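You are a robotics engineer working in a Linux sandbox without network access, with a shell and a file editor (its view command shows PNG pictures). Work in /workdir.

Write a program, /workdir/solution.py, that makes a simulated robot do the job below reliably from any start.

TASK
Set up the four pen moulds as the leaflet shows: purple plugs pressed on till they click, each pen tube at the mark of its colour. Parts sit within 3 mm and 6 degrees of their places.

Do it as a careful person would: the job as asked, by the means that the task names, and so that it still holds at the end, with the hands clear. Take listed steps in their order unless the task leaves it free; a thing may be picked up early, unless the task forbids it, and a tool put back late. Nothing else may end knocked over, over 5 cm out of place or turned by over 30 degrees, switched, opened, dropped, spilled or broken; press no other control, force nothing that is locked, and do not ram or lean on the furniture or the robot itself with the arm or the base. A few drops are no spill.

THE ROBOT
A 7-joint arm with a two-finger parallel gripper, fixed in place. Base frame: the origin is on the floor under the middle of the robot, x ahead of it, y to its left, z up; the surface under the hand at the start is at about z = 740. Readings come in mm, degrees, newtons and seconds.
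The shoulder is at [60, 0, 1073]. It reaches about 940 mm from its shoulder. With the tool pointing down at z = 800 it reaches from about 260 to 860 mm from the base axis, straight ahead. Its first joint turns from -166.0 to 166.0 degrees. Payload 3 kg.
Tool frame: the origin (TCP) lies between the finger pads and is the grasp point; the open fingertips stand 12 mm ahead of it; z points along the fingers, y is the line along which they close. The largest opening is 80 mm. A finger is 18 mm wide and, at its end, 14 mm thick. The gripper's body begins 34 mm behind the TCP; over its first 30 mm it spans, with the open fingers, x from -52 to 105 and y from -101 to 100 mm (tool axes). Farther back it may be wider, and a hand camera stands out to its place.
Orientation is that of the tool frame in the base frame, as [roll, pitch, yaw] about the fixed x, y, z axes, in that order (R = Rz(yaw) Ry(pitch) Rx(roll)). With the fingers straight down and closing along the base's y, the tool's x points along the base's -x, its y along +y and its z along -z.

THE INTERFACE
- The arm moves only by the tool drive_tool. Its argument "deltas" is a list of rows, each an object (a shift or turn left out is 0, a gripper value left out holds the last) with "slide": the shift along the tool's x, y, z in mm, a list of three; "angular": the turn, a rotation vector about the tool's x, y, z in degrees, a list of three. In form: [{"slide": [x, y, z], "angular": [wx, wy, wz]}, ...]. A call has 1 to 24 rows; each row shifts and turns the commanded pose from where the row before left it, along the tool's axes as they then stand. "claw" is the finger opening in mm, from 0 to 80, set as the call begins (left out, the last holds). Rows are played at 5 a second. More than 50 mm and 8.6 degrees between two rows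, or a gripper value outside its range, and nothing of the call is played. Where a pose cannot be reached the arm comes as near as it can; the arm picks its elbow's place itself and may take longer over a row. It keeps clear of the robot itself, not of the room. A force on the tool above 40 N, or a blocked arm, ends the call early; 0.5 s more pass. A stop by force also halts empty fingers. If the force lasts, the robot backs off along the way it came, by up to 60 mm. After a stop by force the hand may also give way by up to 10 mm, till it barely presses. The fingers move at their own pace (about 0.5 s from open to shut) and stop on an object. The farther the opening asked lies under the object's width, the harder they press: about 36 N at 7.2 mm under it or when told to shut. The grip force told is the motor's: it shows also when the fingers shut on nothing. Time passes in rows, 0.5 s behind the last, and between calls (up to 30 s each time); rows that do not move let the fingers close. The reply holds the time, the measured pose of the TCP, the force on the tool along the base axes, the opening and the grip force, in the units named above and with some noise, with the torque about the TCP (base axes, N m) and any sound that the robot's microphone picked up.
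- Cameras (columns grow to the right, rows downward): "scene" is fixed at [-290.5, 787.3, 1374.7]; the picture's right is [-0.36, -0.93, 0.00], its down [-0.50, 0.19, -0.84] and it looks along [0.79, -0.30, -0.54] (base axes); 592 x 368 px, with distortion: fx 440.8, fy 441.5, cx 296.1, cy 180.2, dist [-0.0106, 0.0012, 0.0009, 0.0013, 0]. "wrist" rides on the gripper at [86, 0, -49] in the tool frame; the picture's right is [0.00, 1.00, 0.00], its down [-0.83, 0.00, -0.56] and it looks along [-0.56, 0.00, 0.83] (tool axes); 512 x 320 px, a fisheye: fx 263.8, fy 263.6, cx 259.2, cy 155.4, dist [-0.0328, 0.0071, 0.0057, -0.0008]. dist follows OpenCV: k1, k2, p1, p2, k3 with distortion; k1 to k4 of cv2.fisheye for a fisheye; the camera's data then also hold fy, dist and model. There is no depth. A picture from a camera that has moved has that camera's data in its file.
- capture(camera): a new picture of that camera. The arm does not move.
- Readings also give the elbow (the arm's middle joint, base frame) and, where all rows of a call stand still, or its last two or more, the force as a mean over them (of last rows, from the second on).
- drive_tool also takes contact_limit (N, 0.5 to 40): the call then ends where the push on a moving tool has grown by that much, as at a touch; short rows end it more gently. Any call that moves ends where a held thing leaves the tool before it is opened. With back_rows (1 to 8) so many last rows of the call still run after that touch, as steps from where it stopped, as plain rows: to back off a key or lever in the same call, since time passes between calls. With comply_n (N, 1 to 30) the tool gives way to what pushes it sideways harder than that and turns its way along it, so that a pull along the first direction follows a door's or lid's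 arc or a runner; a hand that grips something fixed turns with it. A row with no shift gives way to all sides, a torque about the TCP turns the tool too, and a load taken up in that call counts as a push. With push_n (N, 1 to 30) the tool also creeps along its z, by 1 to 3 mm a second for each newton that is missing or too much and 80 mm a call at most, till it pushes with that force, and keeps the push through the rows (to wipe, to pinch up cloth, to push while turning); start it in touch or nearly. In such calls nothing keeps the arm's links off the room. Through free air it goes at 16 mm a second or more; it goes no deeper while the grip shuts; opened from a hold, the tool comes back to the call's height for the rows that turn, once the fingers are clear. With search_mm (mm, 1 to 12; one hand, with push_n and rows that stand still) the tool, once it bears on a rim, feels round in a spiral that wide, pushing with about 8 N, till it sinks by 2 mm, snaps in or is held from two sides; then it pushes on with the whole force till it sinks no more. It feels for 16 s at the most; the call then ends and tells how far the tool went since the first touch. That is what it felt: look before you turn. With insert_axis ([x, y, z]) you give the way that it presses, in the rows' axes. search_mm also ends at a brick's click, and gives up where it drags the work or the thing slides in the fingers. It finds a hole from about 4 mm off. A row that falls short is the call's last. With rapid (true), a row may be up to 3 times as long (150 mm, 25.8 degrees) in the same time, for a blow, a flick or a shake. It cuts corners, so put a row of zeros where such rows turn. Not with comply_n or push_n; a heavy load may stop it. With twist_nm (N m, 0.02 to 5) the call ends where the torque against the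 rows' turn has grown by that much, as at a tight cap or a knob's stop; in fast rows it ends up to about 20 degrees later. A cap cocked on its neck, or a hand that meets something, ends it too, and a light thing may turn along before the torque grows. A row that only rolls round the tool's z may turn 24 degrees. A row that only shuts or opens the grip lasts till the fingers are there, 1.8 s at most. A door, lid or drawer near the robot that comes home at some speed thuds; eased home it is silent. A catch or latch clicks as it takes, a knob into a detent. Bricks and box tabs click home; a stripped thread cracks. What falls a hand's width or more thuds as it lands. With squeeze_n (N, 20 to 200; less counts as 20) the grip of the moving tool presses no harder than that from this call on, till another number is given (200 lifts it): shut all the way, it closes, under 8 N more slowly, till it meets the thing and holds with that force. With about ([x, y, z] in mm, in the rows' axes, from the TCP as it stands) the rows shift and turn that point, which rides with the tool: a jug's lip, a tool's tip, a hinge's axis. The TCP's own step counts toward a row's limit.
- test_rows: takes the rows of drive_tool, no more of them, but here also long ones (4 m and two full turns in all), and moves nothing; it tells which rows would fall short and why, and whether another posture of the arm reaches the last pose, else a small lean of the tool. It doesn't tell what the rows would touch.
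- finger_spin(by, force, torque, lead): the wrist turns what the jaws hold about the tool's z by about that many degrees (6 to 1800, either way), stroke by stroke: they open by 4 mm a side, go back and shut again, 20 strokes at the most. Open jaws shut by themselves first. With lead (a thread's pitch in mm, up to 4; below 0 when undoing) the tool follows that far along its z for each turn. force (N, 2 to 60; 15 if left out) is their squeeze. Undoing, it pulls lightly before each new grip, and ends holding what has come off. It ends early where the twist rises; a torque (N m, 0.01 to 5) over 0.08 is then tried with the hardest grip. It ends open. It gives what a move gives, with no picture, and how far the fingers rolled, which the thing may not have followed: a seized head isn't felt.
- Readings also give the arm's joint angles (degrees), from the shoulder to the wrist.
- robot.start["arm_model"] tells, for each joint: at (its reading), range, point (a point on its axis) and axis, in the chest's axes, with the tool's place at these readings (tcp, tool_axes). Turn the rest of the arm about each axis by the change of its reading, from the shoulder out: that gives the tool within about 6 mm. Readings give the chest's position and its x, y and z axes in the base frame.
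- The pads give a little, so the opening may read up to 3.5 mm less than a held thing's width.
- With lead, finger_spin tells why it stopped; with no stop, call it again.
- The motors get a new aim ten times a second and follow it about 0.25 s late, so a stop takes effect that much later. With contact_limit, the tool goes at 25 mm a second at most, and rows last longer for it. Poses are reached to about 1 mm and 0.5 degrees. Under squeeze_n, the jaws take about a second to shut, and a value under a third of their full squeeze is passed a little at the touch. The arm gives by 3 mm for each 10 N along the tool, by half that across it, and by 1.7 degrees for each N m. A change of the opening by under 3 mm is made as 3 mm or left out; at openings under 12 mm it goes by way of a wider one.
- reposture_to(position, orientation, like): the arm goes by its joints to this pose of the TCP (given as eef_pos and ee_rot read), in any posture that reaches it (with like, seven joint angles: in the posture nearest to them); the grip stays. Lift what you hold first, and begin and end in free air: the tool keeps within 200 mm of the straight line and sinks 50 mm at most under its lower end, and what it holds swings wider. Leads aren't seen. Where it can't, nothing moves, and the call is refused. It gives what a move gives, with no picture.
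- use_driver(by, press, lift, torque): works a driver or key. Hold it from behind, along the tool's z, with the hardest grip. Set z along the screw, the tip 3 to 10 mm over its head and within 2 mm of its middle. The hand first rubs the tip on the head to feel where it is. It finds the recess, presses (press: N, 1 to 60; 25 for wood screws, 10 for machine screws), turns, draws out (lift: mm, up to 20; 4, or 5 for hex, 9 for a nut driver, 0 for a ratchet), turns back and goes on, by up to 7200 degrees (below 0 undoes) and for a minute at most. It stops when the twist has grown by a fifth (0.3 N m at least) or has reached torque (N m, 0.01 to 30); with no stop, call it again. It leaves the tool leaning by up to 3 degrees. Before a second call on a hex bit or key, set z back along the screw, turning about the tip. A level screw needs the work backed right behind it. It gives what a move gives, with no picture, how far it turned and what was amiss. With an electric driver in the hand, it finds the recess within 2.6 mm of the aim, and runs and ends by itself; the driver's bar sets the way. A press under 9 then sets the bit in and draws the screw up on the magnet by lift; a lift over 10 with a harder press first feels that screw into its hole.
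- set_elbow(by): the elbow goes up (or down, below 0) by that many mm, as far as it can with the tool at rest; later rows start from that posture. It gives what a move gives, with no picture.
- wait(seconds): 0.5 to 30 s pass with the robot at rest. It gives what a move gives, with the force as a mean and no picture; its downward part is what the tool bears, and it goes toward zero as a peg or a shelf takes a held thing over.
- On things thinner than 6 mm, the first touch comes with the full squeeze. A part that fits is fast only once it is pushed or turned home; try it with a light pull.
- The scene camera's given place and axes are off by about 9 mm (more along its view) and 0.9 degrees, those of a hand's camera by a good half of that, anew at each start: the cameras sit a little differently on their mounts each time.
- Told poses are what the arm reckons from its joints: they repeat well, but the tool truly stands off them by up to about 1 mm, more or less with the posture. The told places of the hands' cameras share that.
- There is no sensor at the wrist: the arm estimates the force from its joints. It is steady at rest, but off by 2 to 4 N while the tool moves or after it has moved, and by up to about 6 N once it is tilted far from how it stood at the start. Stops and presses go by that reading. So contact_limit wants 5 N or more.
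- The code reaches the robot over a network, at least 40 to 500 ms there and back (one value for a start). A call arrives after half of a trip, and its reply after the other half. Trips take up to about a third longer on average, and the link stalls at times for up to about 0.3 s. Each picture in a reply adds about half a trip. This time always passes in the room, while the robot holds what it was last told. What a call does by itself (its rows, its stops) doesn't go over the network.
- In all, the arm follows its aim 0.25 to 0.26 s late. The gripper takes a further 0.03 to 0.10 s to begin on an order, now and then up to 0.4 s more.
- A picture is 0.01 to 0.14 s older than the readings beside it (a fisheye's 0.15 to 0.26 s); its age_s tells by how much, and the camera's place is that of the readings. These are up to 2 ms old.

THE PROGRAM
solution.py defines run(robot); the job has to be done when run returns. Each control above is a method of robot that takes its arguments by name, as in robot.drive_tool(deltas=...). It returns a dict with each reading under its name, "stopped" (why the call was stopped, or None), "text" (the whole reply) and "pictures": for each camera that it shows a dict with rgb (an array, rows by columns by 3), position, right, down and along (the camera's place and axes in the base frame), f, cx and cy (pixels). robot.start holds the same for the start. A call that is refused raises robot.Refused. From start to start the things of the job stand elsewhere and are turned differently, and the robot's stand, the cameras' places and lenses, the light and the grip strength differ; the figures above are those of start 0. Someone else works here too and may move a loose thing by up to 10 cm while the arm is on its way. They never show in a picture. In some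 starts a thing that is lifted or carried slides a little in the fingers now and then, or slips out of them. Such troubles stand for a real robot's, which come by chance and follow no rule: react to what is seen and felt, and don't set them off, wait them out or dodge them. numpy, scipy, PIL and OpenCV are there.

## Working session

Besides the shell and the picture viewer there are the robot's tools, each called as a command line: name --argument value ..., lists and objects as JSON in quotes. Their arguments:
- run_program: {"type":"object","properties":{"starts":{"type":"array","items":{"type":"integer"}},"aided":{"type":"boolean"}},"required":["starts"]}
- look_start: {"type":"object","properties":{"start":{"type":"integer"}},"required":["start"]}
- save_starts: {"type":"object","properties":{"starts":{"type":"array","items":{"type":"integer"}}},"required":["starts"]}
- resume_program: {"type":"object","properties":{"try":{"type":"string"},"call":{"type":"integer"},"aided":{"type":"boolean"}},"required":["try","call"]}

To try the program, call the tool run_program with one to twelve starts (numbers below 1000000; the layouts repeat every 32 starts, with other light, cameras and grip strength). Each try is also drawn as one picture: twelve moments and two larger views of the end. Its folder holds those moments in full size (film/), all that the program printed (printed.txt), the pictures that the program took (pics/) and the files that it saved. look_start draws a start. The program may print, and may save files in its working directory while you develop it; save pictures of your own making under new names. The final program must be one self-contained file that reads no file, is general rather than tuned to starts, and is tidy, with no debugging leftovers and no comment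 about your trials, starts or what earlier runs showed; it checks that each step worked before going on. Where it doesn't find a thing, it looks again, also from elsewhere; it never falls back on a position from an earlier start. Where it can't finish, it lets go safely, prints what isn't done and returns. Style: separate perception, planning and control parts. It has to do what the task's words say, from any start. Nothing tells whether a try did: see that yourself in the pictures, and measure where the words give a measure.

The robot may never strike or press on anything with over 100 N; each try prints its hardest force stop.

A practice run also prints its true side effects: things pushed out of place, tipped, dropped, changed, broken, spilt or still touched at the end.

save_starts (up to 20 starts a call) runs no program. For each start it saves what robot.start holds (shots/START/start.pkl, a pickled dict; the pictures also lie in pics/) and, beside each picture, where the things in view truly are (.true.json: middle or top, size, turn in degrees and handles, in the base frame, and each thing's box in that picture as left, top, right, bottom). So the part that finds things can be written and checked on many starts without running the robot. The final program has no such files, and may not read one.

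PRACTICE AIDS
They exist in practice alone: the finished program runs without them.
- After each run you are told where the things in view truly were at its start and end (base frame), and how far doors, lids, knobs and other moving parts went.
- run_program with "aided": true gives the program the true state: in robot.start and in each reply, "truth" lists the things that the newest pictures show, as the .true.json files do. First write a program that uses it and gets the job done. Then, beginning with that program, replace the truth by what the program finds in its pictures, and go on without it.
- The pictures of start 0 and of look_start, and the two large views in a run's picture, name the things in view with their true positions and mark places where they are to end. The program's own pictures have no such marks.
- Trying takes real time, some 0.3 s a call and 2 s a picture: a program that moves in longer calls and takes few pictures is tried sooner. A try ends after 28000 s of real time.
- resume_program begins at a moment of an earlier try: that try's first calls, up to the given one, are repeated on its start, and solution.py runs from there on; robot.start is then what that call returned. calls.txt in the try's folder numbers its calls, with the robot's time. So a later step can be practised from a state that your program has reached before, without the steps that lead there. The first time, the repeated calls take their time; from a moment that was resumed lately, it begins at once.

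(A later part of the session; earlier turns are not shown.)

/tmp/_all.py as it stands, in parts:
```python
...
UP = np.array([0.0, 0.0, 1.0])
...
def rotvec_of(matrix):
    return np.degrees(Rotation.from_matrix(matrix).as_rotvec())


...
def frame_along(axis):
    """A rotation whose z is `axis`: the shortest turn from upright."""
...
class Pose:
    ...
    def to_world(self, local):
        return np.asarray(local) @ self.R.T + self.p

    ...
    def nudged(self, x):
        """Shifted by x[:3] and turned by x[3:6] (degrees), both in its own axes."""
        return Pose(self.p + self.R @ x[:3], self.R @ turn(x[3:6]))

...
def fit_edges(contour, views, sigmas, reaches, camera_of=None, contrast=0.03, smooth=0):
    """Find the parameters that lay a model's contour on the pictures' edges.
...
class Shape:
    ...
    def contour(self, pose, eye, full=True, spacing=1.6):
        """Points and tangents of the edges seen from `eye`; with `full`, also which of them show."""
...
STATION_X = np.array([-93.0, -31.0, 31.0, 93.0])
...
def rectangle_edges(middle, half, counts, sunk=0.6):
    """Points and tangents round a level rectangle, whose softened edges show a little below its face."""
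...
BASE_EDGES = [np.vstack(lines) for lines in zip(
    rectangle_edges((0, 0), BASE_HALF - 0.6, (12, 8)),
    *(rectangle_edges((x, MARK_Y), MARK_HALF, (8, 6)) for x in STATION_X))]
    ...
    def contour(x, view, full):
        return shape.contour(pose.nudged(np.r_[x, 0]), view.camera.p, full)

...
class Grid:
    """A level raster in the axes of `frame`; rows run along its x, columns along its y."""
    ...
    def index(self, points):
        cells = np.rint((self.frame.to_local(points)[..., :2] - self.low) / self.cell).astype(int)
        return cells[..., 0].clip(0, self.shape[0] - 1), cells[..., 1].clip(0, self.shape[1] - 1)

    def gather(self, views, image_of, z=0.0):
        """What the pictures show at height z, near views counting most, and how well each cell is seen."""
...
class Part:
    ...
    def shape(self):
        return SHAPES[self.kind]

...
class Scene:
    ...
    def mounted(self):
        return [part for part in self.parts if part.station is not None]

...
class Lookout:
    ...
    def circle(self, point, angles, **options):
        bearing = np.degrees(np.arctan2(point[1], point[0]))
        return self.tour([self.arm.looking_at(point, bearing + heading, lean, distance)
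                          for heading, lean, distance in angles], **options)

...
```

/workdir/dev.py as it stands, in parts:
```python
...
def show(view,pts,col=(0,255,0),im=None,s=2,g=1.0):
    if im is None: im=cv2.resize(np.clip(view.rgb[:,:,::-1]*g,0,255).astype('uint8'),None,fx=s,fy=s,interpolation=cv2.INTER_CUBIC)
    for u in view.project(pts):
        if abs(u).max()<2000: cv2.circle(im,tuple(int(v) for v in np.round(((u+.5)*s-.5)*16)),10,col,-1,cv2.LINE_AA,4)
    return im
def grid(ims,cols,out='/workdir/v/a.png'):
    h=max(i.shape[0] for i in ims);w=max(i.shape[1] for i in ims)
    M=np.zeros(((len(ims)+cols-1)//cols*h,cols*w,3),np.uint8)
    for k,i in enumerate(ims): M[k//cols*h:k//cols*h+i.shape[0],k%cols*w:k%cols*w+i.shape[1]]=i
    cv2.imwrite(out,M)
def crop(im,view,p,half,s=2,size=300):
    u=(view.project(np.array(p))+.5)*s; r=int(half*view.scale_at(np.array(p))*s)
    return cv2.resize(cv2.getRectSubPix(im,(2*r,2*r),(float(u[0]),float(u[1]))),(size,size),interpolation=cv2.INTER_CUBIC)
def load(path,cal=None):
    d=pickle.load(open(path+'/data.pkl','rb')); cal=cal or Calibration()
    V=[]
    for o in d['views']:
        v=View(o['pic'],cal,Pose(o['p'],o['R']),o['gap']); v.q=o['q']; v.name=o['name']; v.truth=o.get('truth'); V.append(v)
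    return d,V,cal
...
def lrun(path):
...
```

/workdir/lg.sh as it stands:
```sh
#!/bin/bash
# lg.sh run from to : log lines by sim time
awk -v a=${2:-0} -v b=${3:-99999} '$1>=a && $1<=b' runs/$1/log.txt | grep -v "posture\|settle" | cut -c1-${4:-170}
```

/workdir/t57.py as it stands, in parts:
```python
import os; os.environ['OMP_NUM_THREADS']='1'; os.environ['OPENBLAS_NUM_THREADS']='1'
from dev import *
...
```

View /workdir/runs/025_start54/film.png

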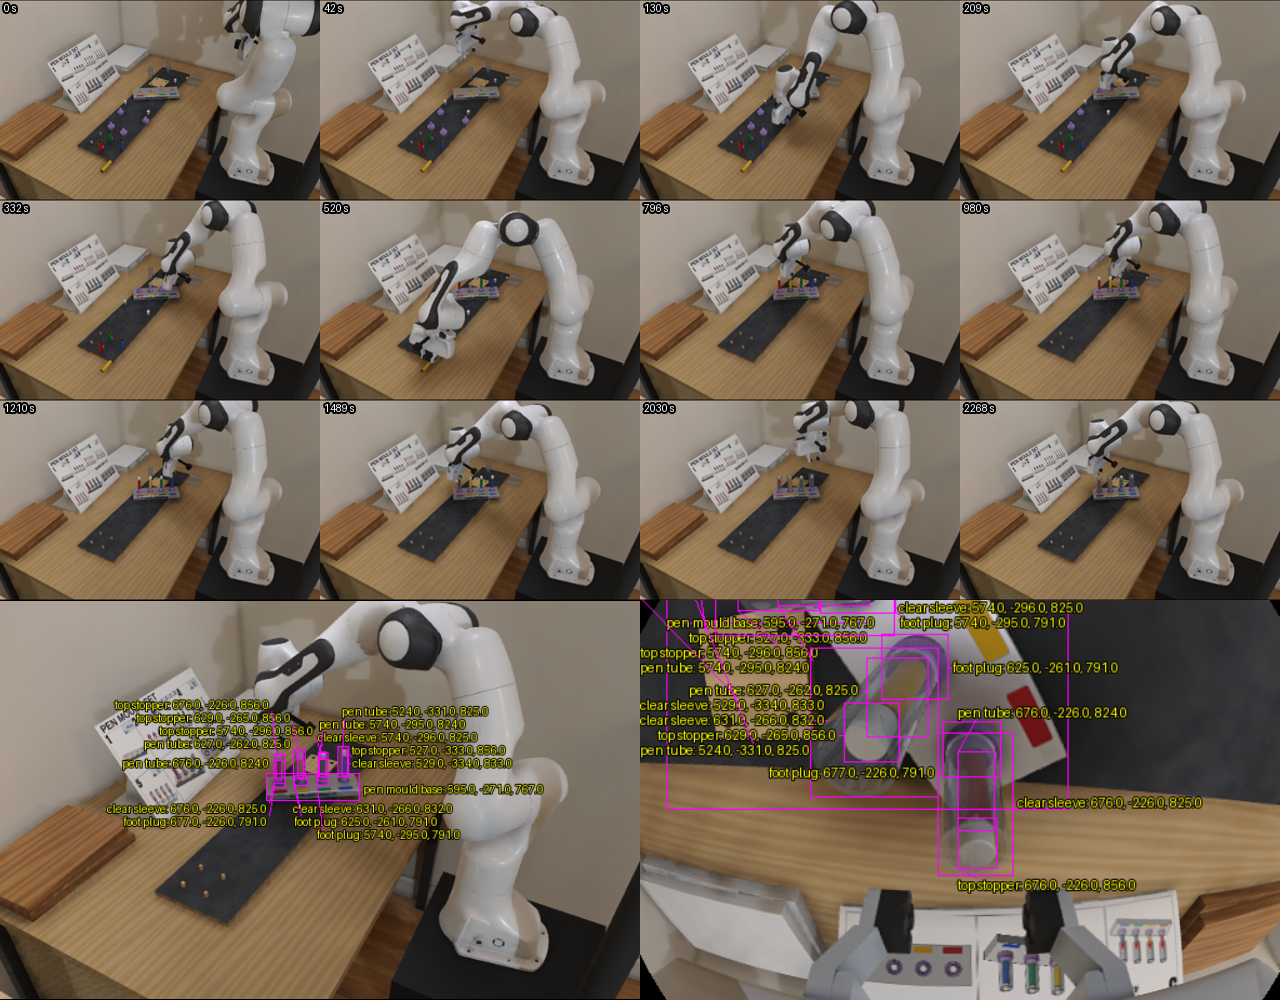

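```bash
cd /workdir && ./lg.sh 025_start54 0 230 150; echo ...; ./lg.sh 025_start54 629 800 150
```

```text
   94 c58    base v18 [-0.2 -2.4  0.7 -0.4  0.   0. ] 0.84 1183
   94 c58    base v10 [ 0.   0.   0.1  0.1 -0.  -0.1] 0.81 2216
   94 c58 STOCK v10 pl0.88 pl0.83 pl0.77 pl0.76 tu0.99 tu0.77 tu0.73 tu0.72 st1.17 st1.01 st0.89 st0.88 sl0.87 sl0.81 sl0.78 sl0.76
   94 c58 TASK plug tilt 0 at [-88. 131.] r527 -> 0 slant 0 lean 0/0 cost 0.0+0.0+0.1 open 32
  124 c64    again v20 plug 1.11 [-0.3  0.4 -0. ] tilt 0 err [-1.2  0.9 -1. ] tilt 0
  130 c66    feel [-0.1  0.2  0.9] F [ 0.1 -0.1  0.5] ang 0.2
  132 c67    gap 22.7
  140 c71    held v21 0.0 gap 22.7 plug true [-1.2 -0.9 -2.1] tilt 0/0 
  140 c71    base v21 [-0.1  0.4  0.   0.   0.   0. ] 0.96 69
  147 c74    held v22 0.0 gap 22.7 plug true [-0.9 -0.8 -1.6] tilt 0/0 
  147 c74    base v22 [-0.  -0.4  0.   0.   0.  -0. ] 0.71 66
  149 c75    feel [-0.4 -0.5  1.1] F [ 0.9 -0.8  0.2] ang 0.2
  153 c78    feel [-0.1 -0.4  0.4] F [ 0.7 -0.9 -0.9] ang 0.3
  162 c84     heard: snap [-3.8, 0.5, 19.1]
  162 c84    push went 1.3 side [-0.1 -0.4] F [-4.   0.6 17.6]
  169 c89    height v23 plug 0 -0.6 1
  169 c89 TASK plug tilt 0 at [-39. 255.] r582 -> 1 slant 0 lean 0/0 cost 0.0+0.0+0.1 open 32
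  182 c95    again v25 plug 1.03 [-0.2  0.3 -0.2] tilt 0 err [-1.3  0.4 -1. ] tilt 0
  189 c98    feel [0.4 0.3 0.3] F [ 0.9 -1.1  0.8] ang 0.2
  191 c99    gap 22.7
  199 c103    held v26 0.0 gap 22.7 plug true [ 0.  -0.4 -1.2] tilt 0/0 
  199 c103    base v26 [ 0.2 -0.1  0.   0.   0.   0.1] 0.94 101
  206 c106    held v27 0.0 gap 22.7 plug true [-0.4 -0.6 -0.8] tilt 0/0 
  206 c106    base v27 [-0.3 -0.1  0.   0.   0.  -0.1] 0.82 96
  208 c107    feel [-0.1 -0.3 -0.3] F [ 0.4 -0.2  0.4] ang 0.2
  212 c109    feel [ 0.  -0.7  1.2] F [ 0.5 -1.2  0.9] ang 0.2
  220 c115     heard: snap [-6.6, 1.7, 23.1]
  220 c115    push went 1.5 side [ 0.  -0.2] F [-6.9  1.9 22.7]
  227 c120    height v28 plug 1 -0.5 1
  227 c120 TASK plug tilt 0 at [ 37. 249.] r657 -> 2 slant 0 lean 0/0 cost 0.0+0.0+0.1 open 32
...
  629 c329    height v75 tube 2 -0.4 1
  629 c329 TASK stopper tilt 0 at [-71.  75.] r550 -> 0 slant 0 lean 0/0 cost 0.1+0.0+-0.0 open 25
  643 c335    again v77 stopper 1.27 [-0.   0.1  0.1] tilt 0 err [-1.4  0.7 -0.6] tilt 0
  648 c337    feel [ 0.  -0.   0.5] F [-0.1 -0.3 -0.7] ang 0.2
  650 c338    gap 13.2
  657 c342    held v78 0.0 gap 13.2 stopper true [-1.4 -0.8 -1.7] tilt 2/0 
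  657 c342    base v78 [ 0.2 -0.3  0.   0.   0.  -0. ] 0.67 65
  662 c345    held v79 0.0 gap 13.2 stopper true [-0.7  0.1 -1.9] tilt 2/0 
  662 c345    base v79 [-0.2 -0.2  0.   0.   0.  -0. ] 0.69 66
  663 c346    feel [-0.2 -0.2  0.2] F [0.8 0.1 1.6] ang 0.3
  666 c348    feel [ 1.1 -0.5 10.3] F [ 0.1 -0.8  1.5] ang 0.2
  672 c352    push went 0.4 side [ 0.1 -0.3] F [-0.5 -1.4 11.7]
  676 c355    feel [-0.6 -0.  -0.3] F [ 0.3 -0.6  0.2] ang 0.2
  679 c357    feel [-0.2  0.2 10.2] F [ 1.2 -0.5 -0.5] ang 0.2
  685 c361    push went 0.0 side [ 1.2 -1. ] F [-0.8 -0.4 12.6]
  688 c364    feel [-0.3 -0.2 -0.5] F [ 1.  -1.7  0.1] ang 0.2
  691 c366    feel [ 0.3 -0.4 10.4] F [0.6 0.2 0.3] ang 0.2
  697 c370    push went 0.3 side [ 0.5 -0.1] F [ 0.1  0.6 12.9]
  700 c373    feel [-0.4 -0.1 -0.4] F [ 0.5 -1.3 -0.6] ang 0.2
  704 c375    feel [-0.3  0.3 -0.5] F [ 0.2  0.6 -0.1] ang 0.2
  709 c379    height v80 stopper 0 None 1
  719 c385    base v82 [-0.   0.7 -0.1 -0.3  0.1  0.2] 0.64 229
  719 c385    height v82 stopper 0 None 2
  733 c394    base v85 [ 0.2 -0.1 -0.4  0.2  0.  -0.1] 0.66 401
  733 c394    height v85 stopper 0 None 3
  733 c394 RESEAT stopper 0.0
  743 c398    gap 13.3
  746 c400 TASK stopper tilt 0 at [82. 57.] r704 -> 1 slant 0 lean 0/0 cost 0.1+0.0+-0.0 open 25
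  758 c406    again v87 stopper 1.07 [-0.1 -0.6 -0.2] tilt 0 err [-1.8  0.2 -0.8] tilt 0
  763 c408    feel [-0.4  0.4  0.6] F [0.2 0.4 0.7] ang 0.1
  765 c409    gap 13.2
  772 c413    held v88 0.0 gap 13.2 stopper true [-1.  -0.7 -2.2] tilt 2/0 
  772 c413    base v88 [-0.2 -0.3  0.   0.   0.  -0.1] 0.70 100
  777 c416    held v89 0.0 gap 13.2 stopper true [-0.9 -0.6 -2.1] tilt 1/0 
  777 c416    base v89 [-0. -0.  0.  0.  0. -0.] 0.67 100
  778 c417    feel [-0.1  0.1 -0.2] F [-0.1  0.7 -0.8] ang 0.3
  781 c419    feel [ 0.6 -0.2 10.9] F [ 0.8 -0.7  0.3] ang 0.1
  787 c423    push went -0.2 side [ 1.  -1.1] F [ 1.  -1.3 13.9]
  791 c426    feel [-0.2  0.1  0.5] F [-0.4 -0.3 -0.1] ang 0.1
  794 c428    feel [-0.1 -0.4 11.1] F [-0.1 -0.2  0.9] ang 0.1
  799 c432    push went 0.1 side [ 1.2 -1.2] F [-0.6 -1.3 13.9]
```

```bash
cd /workdir && cat > t58.py <<'EOF'
from dev import *
d,view,scene=lrun('runs/025_start54')
print(d['cal'])
for i in (19,40,62,76,80,86,120,200):
    sc=scene(i); T=[t for t in d['views'][i]['truth'] or [] if 'base' in t['name']]
    print(i,sc.base.p,rotvec_of(frame_along(sc.base.axis)),sc.base.heading,T and (T[0]['centre'],T[0]['tilt'],T[0].get('turn')))
ims=[]
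for i in (12,15,80,83):
    v=view(i); sc=scene(max(i,19)); im=show(v,sc.base.to_world(BASE_EDGES[0]),s=3)
    for p in sc.mounted(): im=show(v,p.shape.contour(p.pose,v.camera.p)[0][::2],im=im,s=3,col=(0,0,255))
    ims.append(crop(im,v,sc.base.p+20*UP,140,3,700))
grid(ims,2)
EOF
python3 t58.py; grep "base v" runs/025_start54/log.txt | awk '{printf "%s:%s ",$4,$(NF-1)}' | cut -c1-1200
```

```text
(array([ -1.33,  -2.06, -11.84,  -0.63,  -0.01,  -0.33]), array([1.05, 0.99, 0.96], dtype=float32))
19 [ 593.5  -270.15  773.69] [-0.22 -0.13  0.  ] -146.21724761503862 ([594.0, -271.0, 767.0], 0, None)
40 [ 594.01 -269.38  773.69] [-0.22 -0.13  0.  ] -146.12057210423032 ([595.0, -271.0, 767.0], 0, None)
62 [ 594.02 -269.95  773.65] [-0.62 -0.41  0.  ] -146.13790047194797 ([595.0, -271.0, 767.0], 0, None)
76 [ 596.36 -274.07  773.74] [-0.51 -0.24  0.  ] -146.20839015935735 ([595.0, -271.0, 767.0], 0, None)
80 [ 596.1  -273.67  773.73] [-0.51 -0.24  0.  ] -146.23837336373037 ([595.0, -271.0, 767.0], 0, None)
86 [ 596.22 -274.25  773.22] [-0.29 -0.29  0.  ] -146.13031865413396 ([595.0, -271.0, 767.0], 0, None)
120 [ 596.3  -273.98  773.26] [-0.31  0.05  0.  ] -146.2520152777773 ([595.0, -271.0, 767.0], 0, None)
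200 [ 596.68 -273.99  773.55] [-0.52 -0.14  0.  ] -146.2477380078613 ([595.0, -271.0, 767.0], 0, None)
v18:0.84 v10:0.81 v21:0.96 v22:0.71 v26:0.94 v27:0.82 v31:0.96 v32:0.85 v36:0.94 v37:0.83 v41:0.90 v44:0.93 v45:0.88 v49:0.96 v50:0.93 v54:0.96 v55:0.96 v59:0.00 v60:0.36 v63:0.85 v64:0.00 v65:0.66 v66:0.64 v69:0.63 v72:0.68 v78:0.67 v79:0.69 v82:0.64 v85:0.66 v88:0.70 v89:0.67 v90:0.66 v91:0.68 v94:0.63 v97:0.67 v100:0.70 v101:0.69 v102:0.69 v103:0.69 v106:0.65 v109:0.64 v112:0.65 v113:0.61 v116:0.62 v119:0.64 v122:0.67 v125:0.65 v128:0.66 v131:0.65 v134:0.65 v137:0.64 v140:0.66 v143:0.63 v146:0.66 v149:0.67 v150:0.70 v153:0.62 v156:0.65 v159:0.69 v160:0.68 v163:0.63 v166:0.66 v169:0.62 v170:0.79 v173:0.65 v176:0.65 v179:0.63 v180:0.70 v183:0.64 v186:0.65 v189:0.67 v192:0.62 v195:0.65 v198:0.62 v201:0.67 v204:0.64 v207:0.66 v210:0.64 v213:0.65 v216:0.67 v219:0.64 v222:0.66 v225:0.66 v228:0.66 v231:0.64 v234:0.65 v237:0.61 v240:0.65 
```

View /workdir/v/a.png

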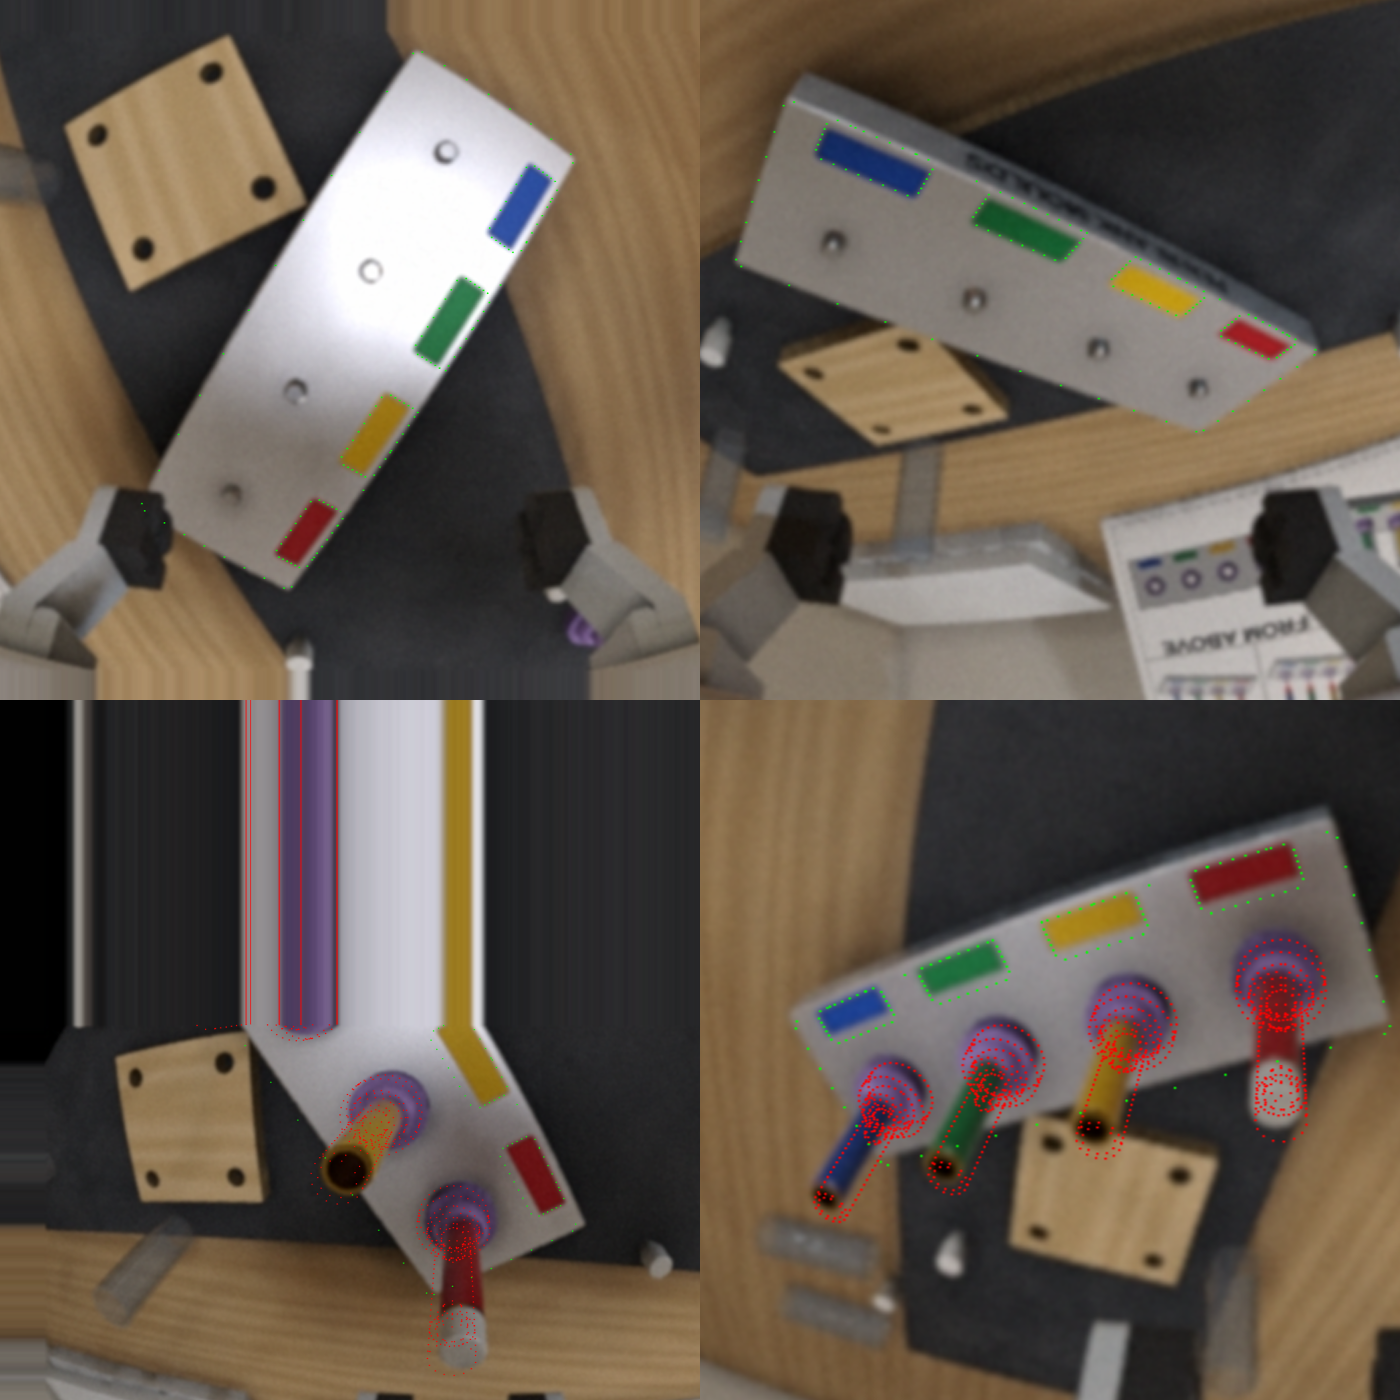

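```bash
cd /workdir && cat > t59.py <<'EOF'
from dev import *
ims=[]
for r in ['025_start54','025_start53','025_start50','024_start37']:
    d,view,scene=lrun('runs/'+r); n=min(j for j,o in enumerate(d['views']) if o['name']!='tour'); sc=scene(n)
    V=[view(i) for i in range(n-8,n)]
    g=Grid(sc.base,(-140,-60),(140,60),0.2); im=g.gather(V,lambda v:v.rgb)[0]
    xs=np.abs(np.abs(np.abs(g.xy[:,0,0])-62)-31)<15; gaps=(np.abs(np.abs(np.abs(g.xy[:,0,0])-62)-31)>25)&(np.abs(g.xy[:,0,0])<100)
    y=g.xy[0,:,1]
    def edges(p,y):
        s=np.linalg.norm(ndimage.gaussian_filter1d(p,1.5,axis=0,order=1),axis=1); k=np.flatnonzero((s==ndimage.maximum_filter1d(s,9))&(s>0.15*s.max())); return [(round(y[i],1),round(float(s[i]),1)) for i in k]
    print(r,'marks',edges(im[xs].mean(0),y),'\n   gaps',edges(im[gaps].mean(0),y),'\n   ends',edges(im[:,(y>20)&(y<38)].mean(1),g.xy[:,0,0]))
    im=np.clip(im[:,:,::-1],0,255).astype('uint8').transpose(1,0,2).copy()
    i,j=g.index(sc.base.to_world(BASE_EDGES[0]))
    for a,b in zip(i,j): cv2.circle(im,(int(a),int(b)),2,(0,255,0),-1)
    ims.append(cv2.resize(im,None,fx=.6,fy=.6,interpolation=cv2.INTER_AREA))
grid(ims,2)
EOF
python3 t59.py | sed 's/np.float64//g'; python3 -c "
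import json;print([t for t in json.load(open('/workdir/shots/22/pics/000_scene.true.json'))][0] if 0 else open(__import__('glob').glob('/workdir/shots/22/**/*scene*.true.json',recursive=True)[0]).read()[:400])"
```

```text
025_start54 marks [((-44.6), 10.1), ((-40.0), 8.9), ((-26.2), 8.3), ((44.8), 9.1)] 
   gaps [((-44.6), 10.3), ((44.8), 10.0)] 
   ends [((-129.0), 4.0), ((129.0), 6.1)]
025_start53 marks [((-44.6), 13.4), ((-40.2), 11.8), ((-26.2), 11.3), ((3.4), 2.1), ((44.4), 12.2)] 
   gaps [((-44.6), 13.1), ((44.4), 12.3)] 
   ends [((-129.2), 11.1), ((129.2), 10.4)]
025_start50 marks [((-44.2), 12.9), ((-40.2), 8.7), ((-26.2), 9.3), ((3.4), 2.7), ((12.8), 2.0), ((44.6), 10.9)] 
   gaps [((-44.2), 13.2), ((44.6), 11.4)] 
   ends [((-128.6), 8.1), ((128.2), 2.4)]
024_start37 marks [((-44.4), 18.1), ((-40.4), 13.2), ((-26.2), 13.0), ((3.6), 4.2), ((44.2), 13.3)] 
   gaps [((-44.4), 17.9), ((44.4), 13.6)] 
   ends [((-129.2), 15.2), ((115.4), 4.0), ((128.8), 6.1)]
{"time_s": 0.0, "things": [{"name": "pen mould base", "centre": [594.0, -271.0, 767.0], "size": [260.0, 90.0, 30.0], "yaw": -146.0, "tilt": 0, "foot_top_z": [752.0, 782.0], "box": [293, 132, 336, 212]}, {"name": "pen tube", "centre": [597.0, 234.0, 782.0], "size": [16.0, 16.0, 60.0], "yaw": 137.0, "tilt": 0, "foot_top_z": [752.0, 812.0], "box": [212, 72, 219, 87]}, {"name": "top stopper", "centre"
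```

View /workdir/v/a.png

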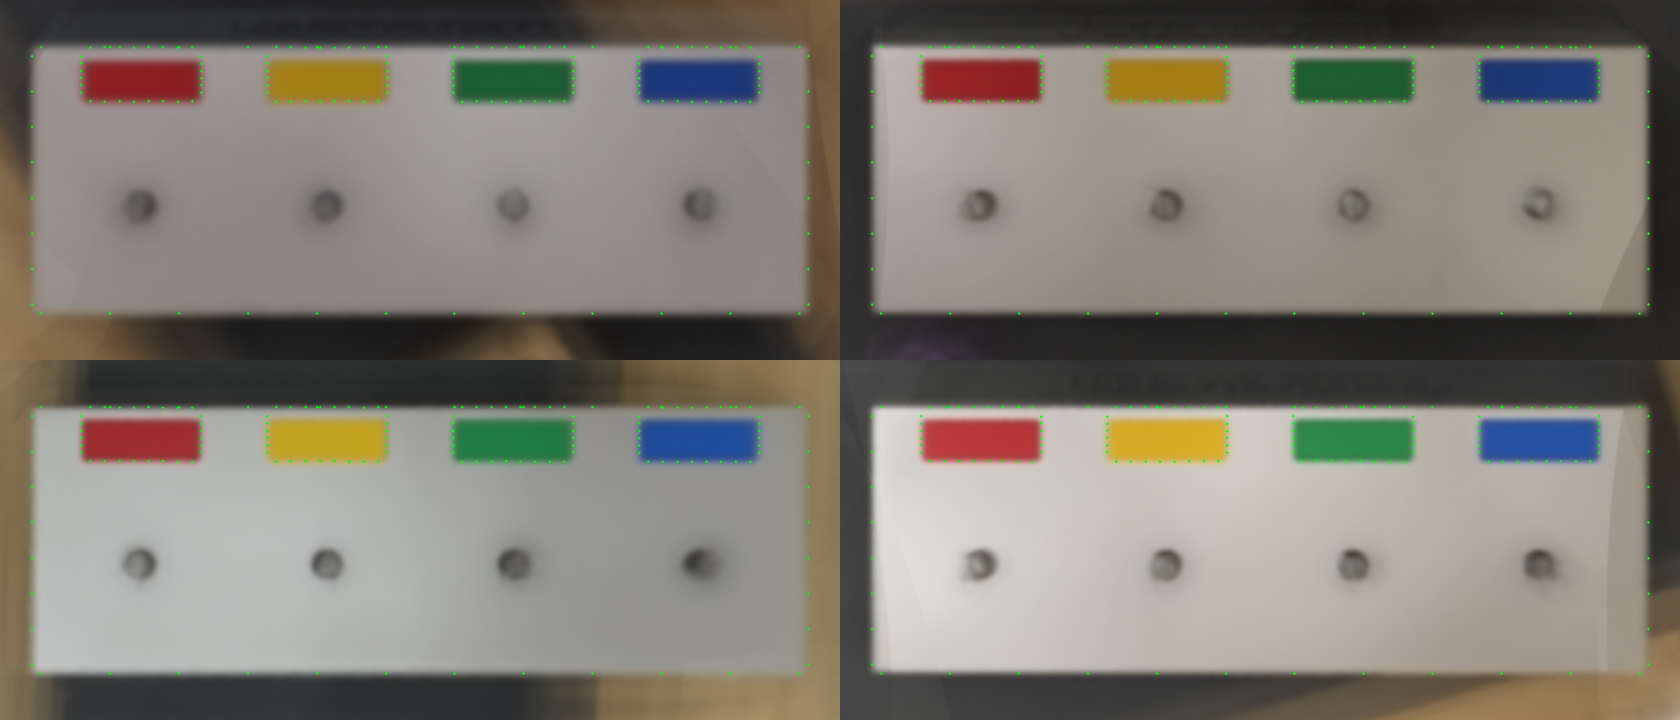

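```bash
cd /workdir && ./lg.sh 025_start54 506 630 150 | grep "base\|height"; cat > t60.py <<'EOF'
import os; os.environ['OMP_NUM_THREADS']='1'; os.environ['OPENBLAS_NUM_THREADS']='1'
from dev import *
cv2.setNumThreads(1)
def edges(g):
    return [np.vstack(l) for l in zip(rectangle_edges((0,0),np.array([129.4+g[0],44.4+g[1]]),(16,8),0.6-g[2]),*(rectangle_edges((x*(1+g[7]/93),-33.2+g[3]),np.array([20+g[4],7+g[5]]),(8,5),-g[6]) for x in STATION_X))]
X=[]
for r in sorted(glob.glob('runs/02[45]_*')):
    d,view,scene=lrun(r); n=min(j for j,o in enumerate(d['views']) if o['name']!='tour'); sc=scene(n)
    V=[view(i) for i in range(n-8,n)]; base=sc.base
    if np.linalg.norm(np.cross(V[0].told.axis,base.p-V[0].told.p))>60: continue
    def contour(x,v,full):
        P=base.nudged(x[:6]); e=edges(x[12:]); return P.to_world(e[0]),e[1]@P.R.T,np.ones(len(e[0]),bool)
    f=fit_edges(contour,V,[2,2,2,1,1,1,3,3,3,.5,.5,.5, 1,1,1,1,1,1,0,1],(2,2,1.5,1.5),lambda x,v:v.told.nudged(v.calibration.mount+x[6:12]))
    X.append(f.x); print(r[5:],'%.2f'%f.support,f.x[12:],f.x[:3],f.x[6:12])
X=np.array(X); print(X.mean(0),'\n',X.std(0))
EOF
python3 t60.py
```

```text
  506 c263    height v56 tube 0 -0.3 1
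  542 c278    base v59 [0. 0. 0. 0. 0. 0.] 0.00 0
  548 c281    base v60 [ 1.5 -0.   0.   0.   0.  -0.1] 0.36 95
  569 c292    base v63 [ 0.4 -0.   0.2 -0.2  0.1  0.1] 0.85 442
  576 c295    base v64 [0. 0. 0. 0. 0. 0.] 0.00 0
  583 c298    base v65 [ 1.3  2.   0.   0.   0.  -0.1] 0.66 95
  586 c301    base v66 [ 0.6  0.7  0.   0.   0.  -0. ] 0.64 90
  598 c308    height v67 tube 1 None 1
  609 c314    base v69 [-1.9  1.8  0.4 -0.2 -0.1 -0.1] 0.63 267
  609 c314    height v69 tube 1 -0.7 2
  623 c323    base v72 [-0.1  0.2 -0.5  0.2 -0.  -0. ] 0.68 456
  623 c323    height v72 tube 0 None 3
  623 c323    height v72 tube 1 None 3
  623 c323    height v72 tube 2 None 3
  623 c323    height v72 tube 3 -0.3 3
  626 c325    height v73 tube 0 0.1 1
  627 c327    height v74 tube 1 -0.0 1
  629 c329    height v75 tube 2 -0.4 1
024_start29 0.98 [ 0.33  0.39 -0.12 -0.22 -0.21 -0.06  0.    0.33] [ 0.    0.2  -0.42] [-0.49  0.92 -0.58  0.22  0.11  0.  ]
024_start32 0.94 [-0.02  0.14  0.04 -0.12 -0.25 -0.02  0.    0.2 ] [-0.03  0.16 -0.54] [-1.08 -0.51  0.1  -0.09  0.27  0.07]
024_start33 0.97 [-0.2   0.16 -0.3  -0.12 -0.2   0.01  0.    0.05] [-0.03  0.13  0.12] [-0.15  0.29 -0.4   0.05  0.02  0.07]
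024_start34 0.97 [ 0.02  0.3   0.18 -0.5  -0.29 -0.01  0.    0.13] [-0.04  0.32 -0.77] [ 0.05 -0.3  -0.13 -0.07 -0.03  0.11]
024_start35 0.98 [-0.06 -0.05  0.09 -0.18 -0.34 -0.11  0.   -0.12] [-0.04  0.18 -0.43] [-0.61  0.27  0.41  0.05  0.17  0.08]
024_start36 0.94 [ 0.18  0.06  0.09 -0.32 -0.19  0.09  0.    0.21] [-0.1   0.01 -0.43] [ 0.93 -0.15  0.26 -0.01 -0.23  0.24]
024_start37 0.99 [ 0.26  0.04 -0.48 -0.13 -0.25  0.01  0.   -0.03] [0.03 0.08 0.29] [ 0.05  0.1  -0.19 -0.01 -0.03  0.14]
024_start38 0.97 [ 0.31  0.31 -0.26 -0.15 -0.35 -0.16  0.    0.  ] [-0.05  0.29 -0.7 ] [-0.36  0.07  0.58  0.03  0.08  0.07]
024_start39 0.98 [ 0.18  0.36 -0.27 -0.24 -0.15  0.05  0.    0.09] [-0.01  0.1  -0.29] [ 0.06  0.08 -0.13  0.01 -0.01 -0.11]
024_start40 0.99 [ 0.13  0.07 -0.41 -0.09 -0.21  0.01  0.   -0.02] [0.03 0.06 0.05] [-0.16  0.28 -0.04  0.06  0.03  0.01]
024_start41 0.98 [ 0.13  0.28 -0.19 -0.35 -0.24 -0.02  0.   -0.01] [-0.01  0.38 -0.67] [ 0.5   0.21  0.38  0.05 -0.12  0.01]
024_start44 0.97 [ 0.05  0.2  -0.31 -0.31 -0.25 -0.02  0.   -0.04] [-0.03  0.24 -0.38] [-0.18  0.16  0.27  0.04  0.05 -0.04]
025_start43 0.97 [ 0.07  0.23 -0.32 -0.04 -0.38 -0.23  0.   -0.17] [ 0.13  0.25 -0.47] [-0.58  0.02  0.54  0.03  0.15  0.09]
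025_start45 0.97 [ 0.1   0.38 -0.3  -0.13 -0.23  0.05  0.    0.19] [-0.08 -0.11 -0.42] [-0.16 -0.18 -0.09 -0.01 -0.   -0.12]
025_start46 0.98 [-0.06  0.2  -0.07 -0.42 -0.31 -0.09  0.   -0.06] [ 0.01  0.5  -0.76] [ 0.39  0.09  0.68  0.03 -0.08 -0.07]
025_start47 0.97 [ 0.21  0.32 -0.04 -0.49 -0.17  0.02  0.    0.08] [ 0.02  0.3  -0.51] [-0.22  0.11 -0.27  0.01  0.05  0.07]
025_start48 0.97 [ 0.18  0.4  -0.37 -0.13 -0.35 -0.14  0.   -0.05] [-0.08  0.29 -0.35] [-0.2   0.1   0.13  0.02  0.04  0.14]
025_start49 0.98 [-0.04  0.16 -0.42 -0.21 -0.15  0.03  0.    0.11] [ 0.01  0.03 -0.03] [ 0.26  0.45 -0.28  0.11 -0.08  0.08]
025_start50 0.91 [ 0.03  0.34 -0.1  -0.38 -0.2   0.01  0.    0.26] [-0.08  0.45 -1.09] [-0.42 -0.52 -0.08 -0.03  0.12 -0.18]
025_start51 0.99 [ 0.22 -0.03 -0.61 -0.31 -0.24  0.04  0.   -0.05] [-0.05  0.22  0.  ] [-0.27  0.9   0.03  0.23  0.05 -0.13]
025_start52 0.98 [-0.03  0.42 -0.19 -0.29 -0.34 -0.14  0.   -0.16] [ 0.11  0.5  -0.54] [ 0.24  0.42  0.35  0.09 -0.05  0.02]
025_start53 0.99 [-0.5  -0.04 -0.25  0.07 -0.28 -0.04  0.   -0.54] [-0.05  0.15 -0.17] [-0.04  0.37  1.22  0.08  0.    0.05]
025_start54 0.98 [-0.03  0.54 -0.49 -0.06 -0.35 -0.15  0.   -0.19] [-0.03  0.29 -0.49] [-0.68  0.44  0.32  0.11  0.16 -0.1 ]
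[-0.01  0.22 -0.39 -0.11 -0.01 -0.02 -0.13  0.16  0.14  0.04  0.03  0.02  0.06  0.22 -0.22 -0.22 -0.26 -0.04  0.    0.01] 
 [0.05 0.15 0.32 0.29 0.04 0.11 0.42 0.35 0.4  0.07 0.11 0.1  0.18 0.16 0.2  0.14 0.07 0.08 0.   0.18]
```

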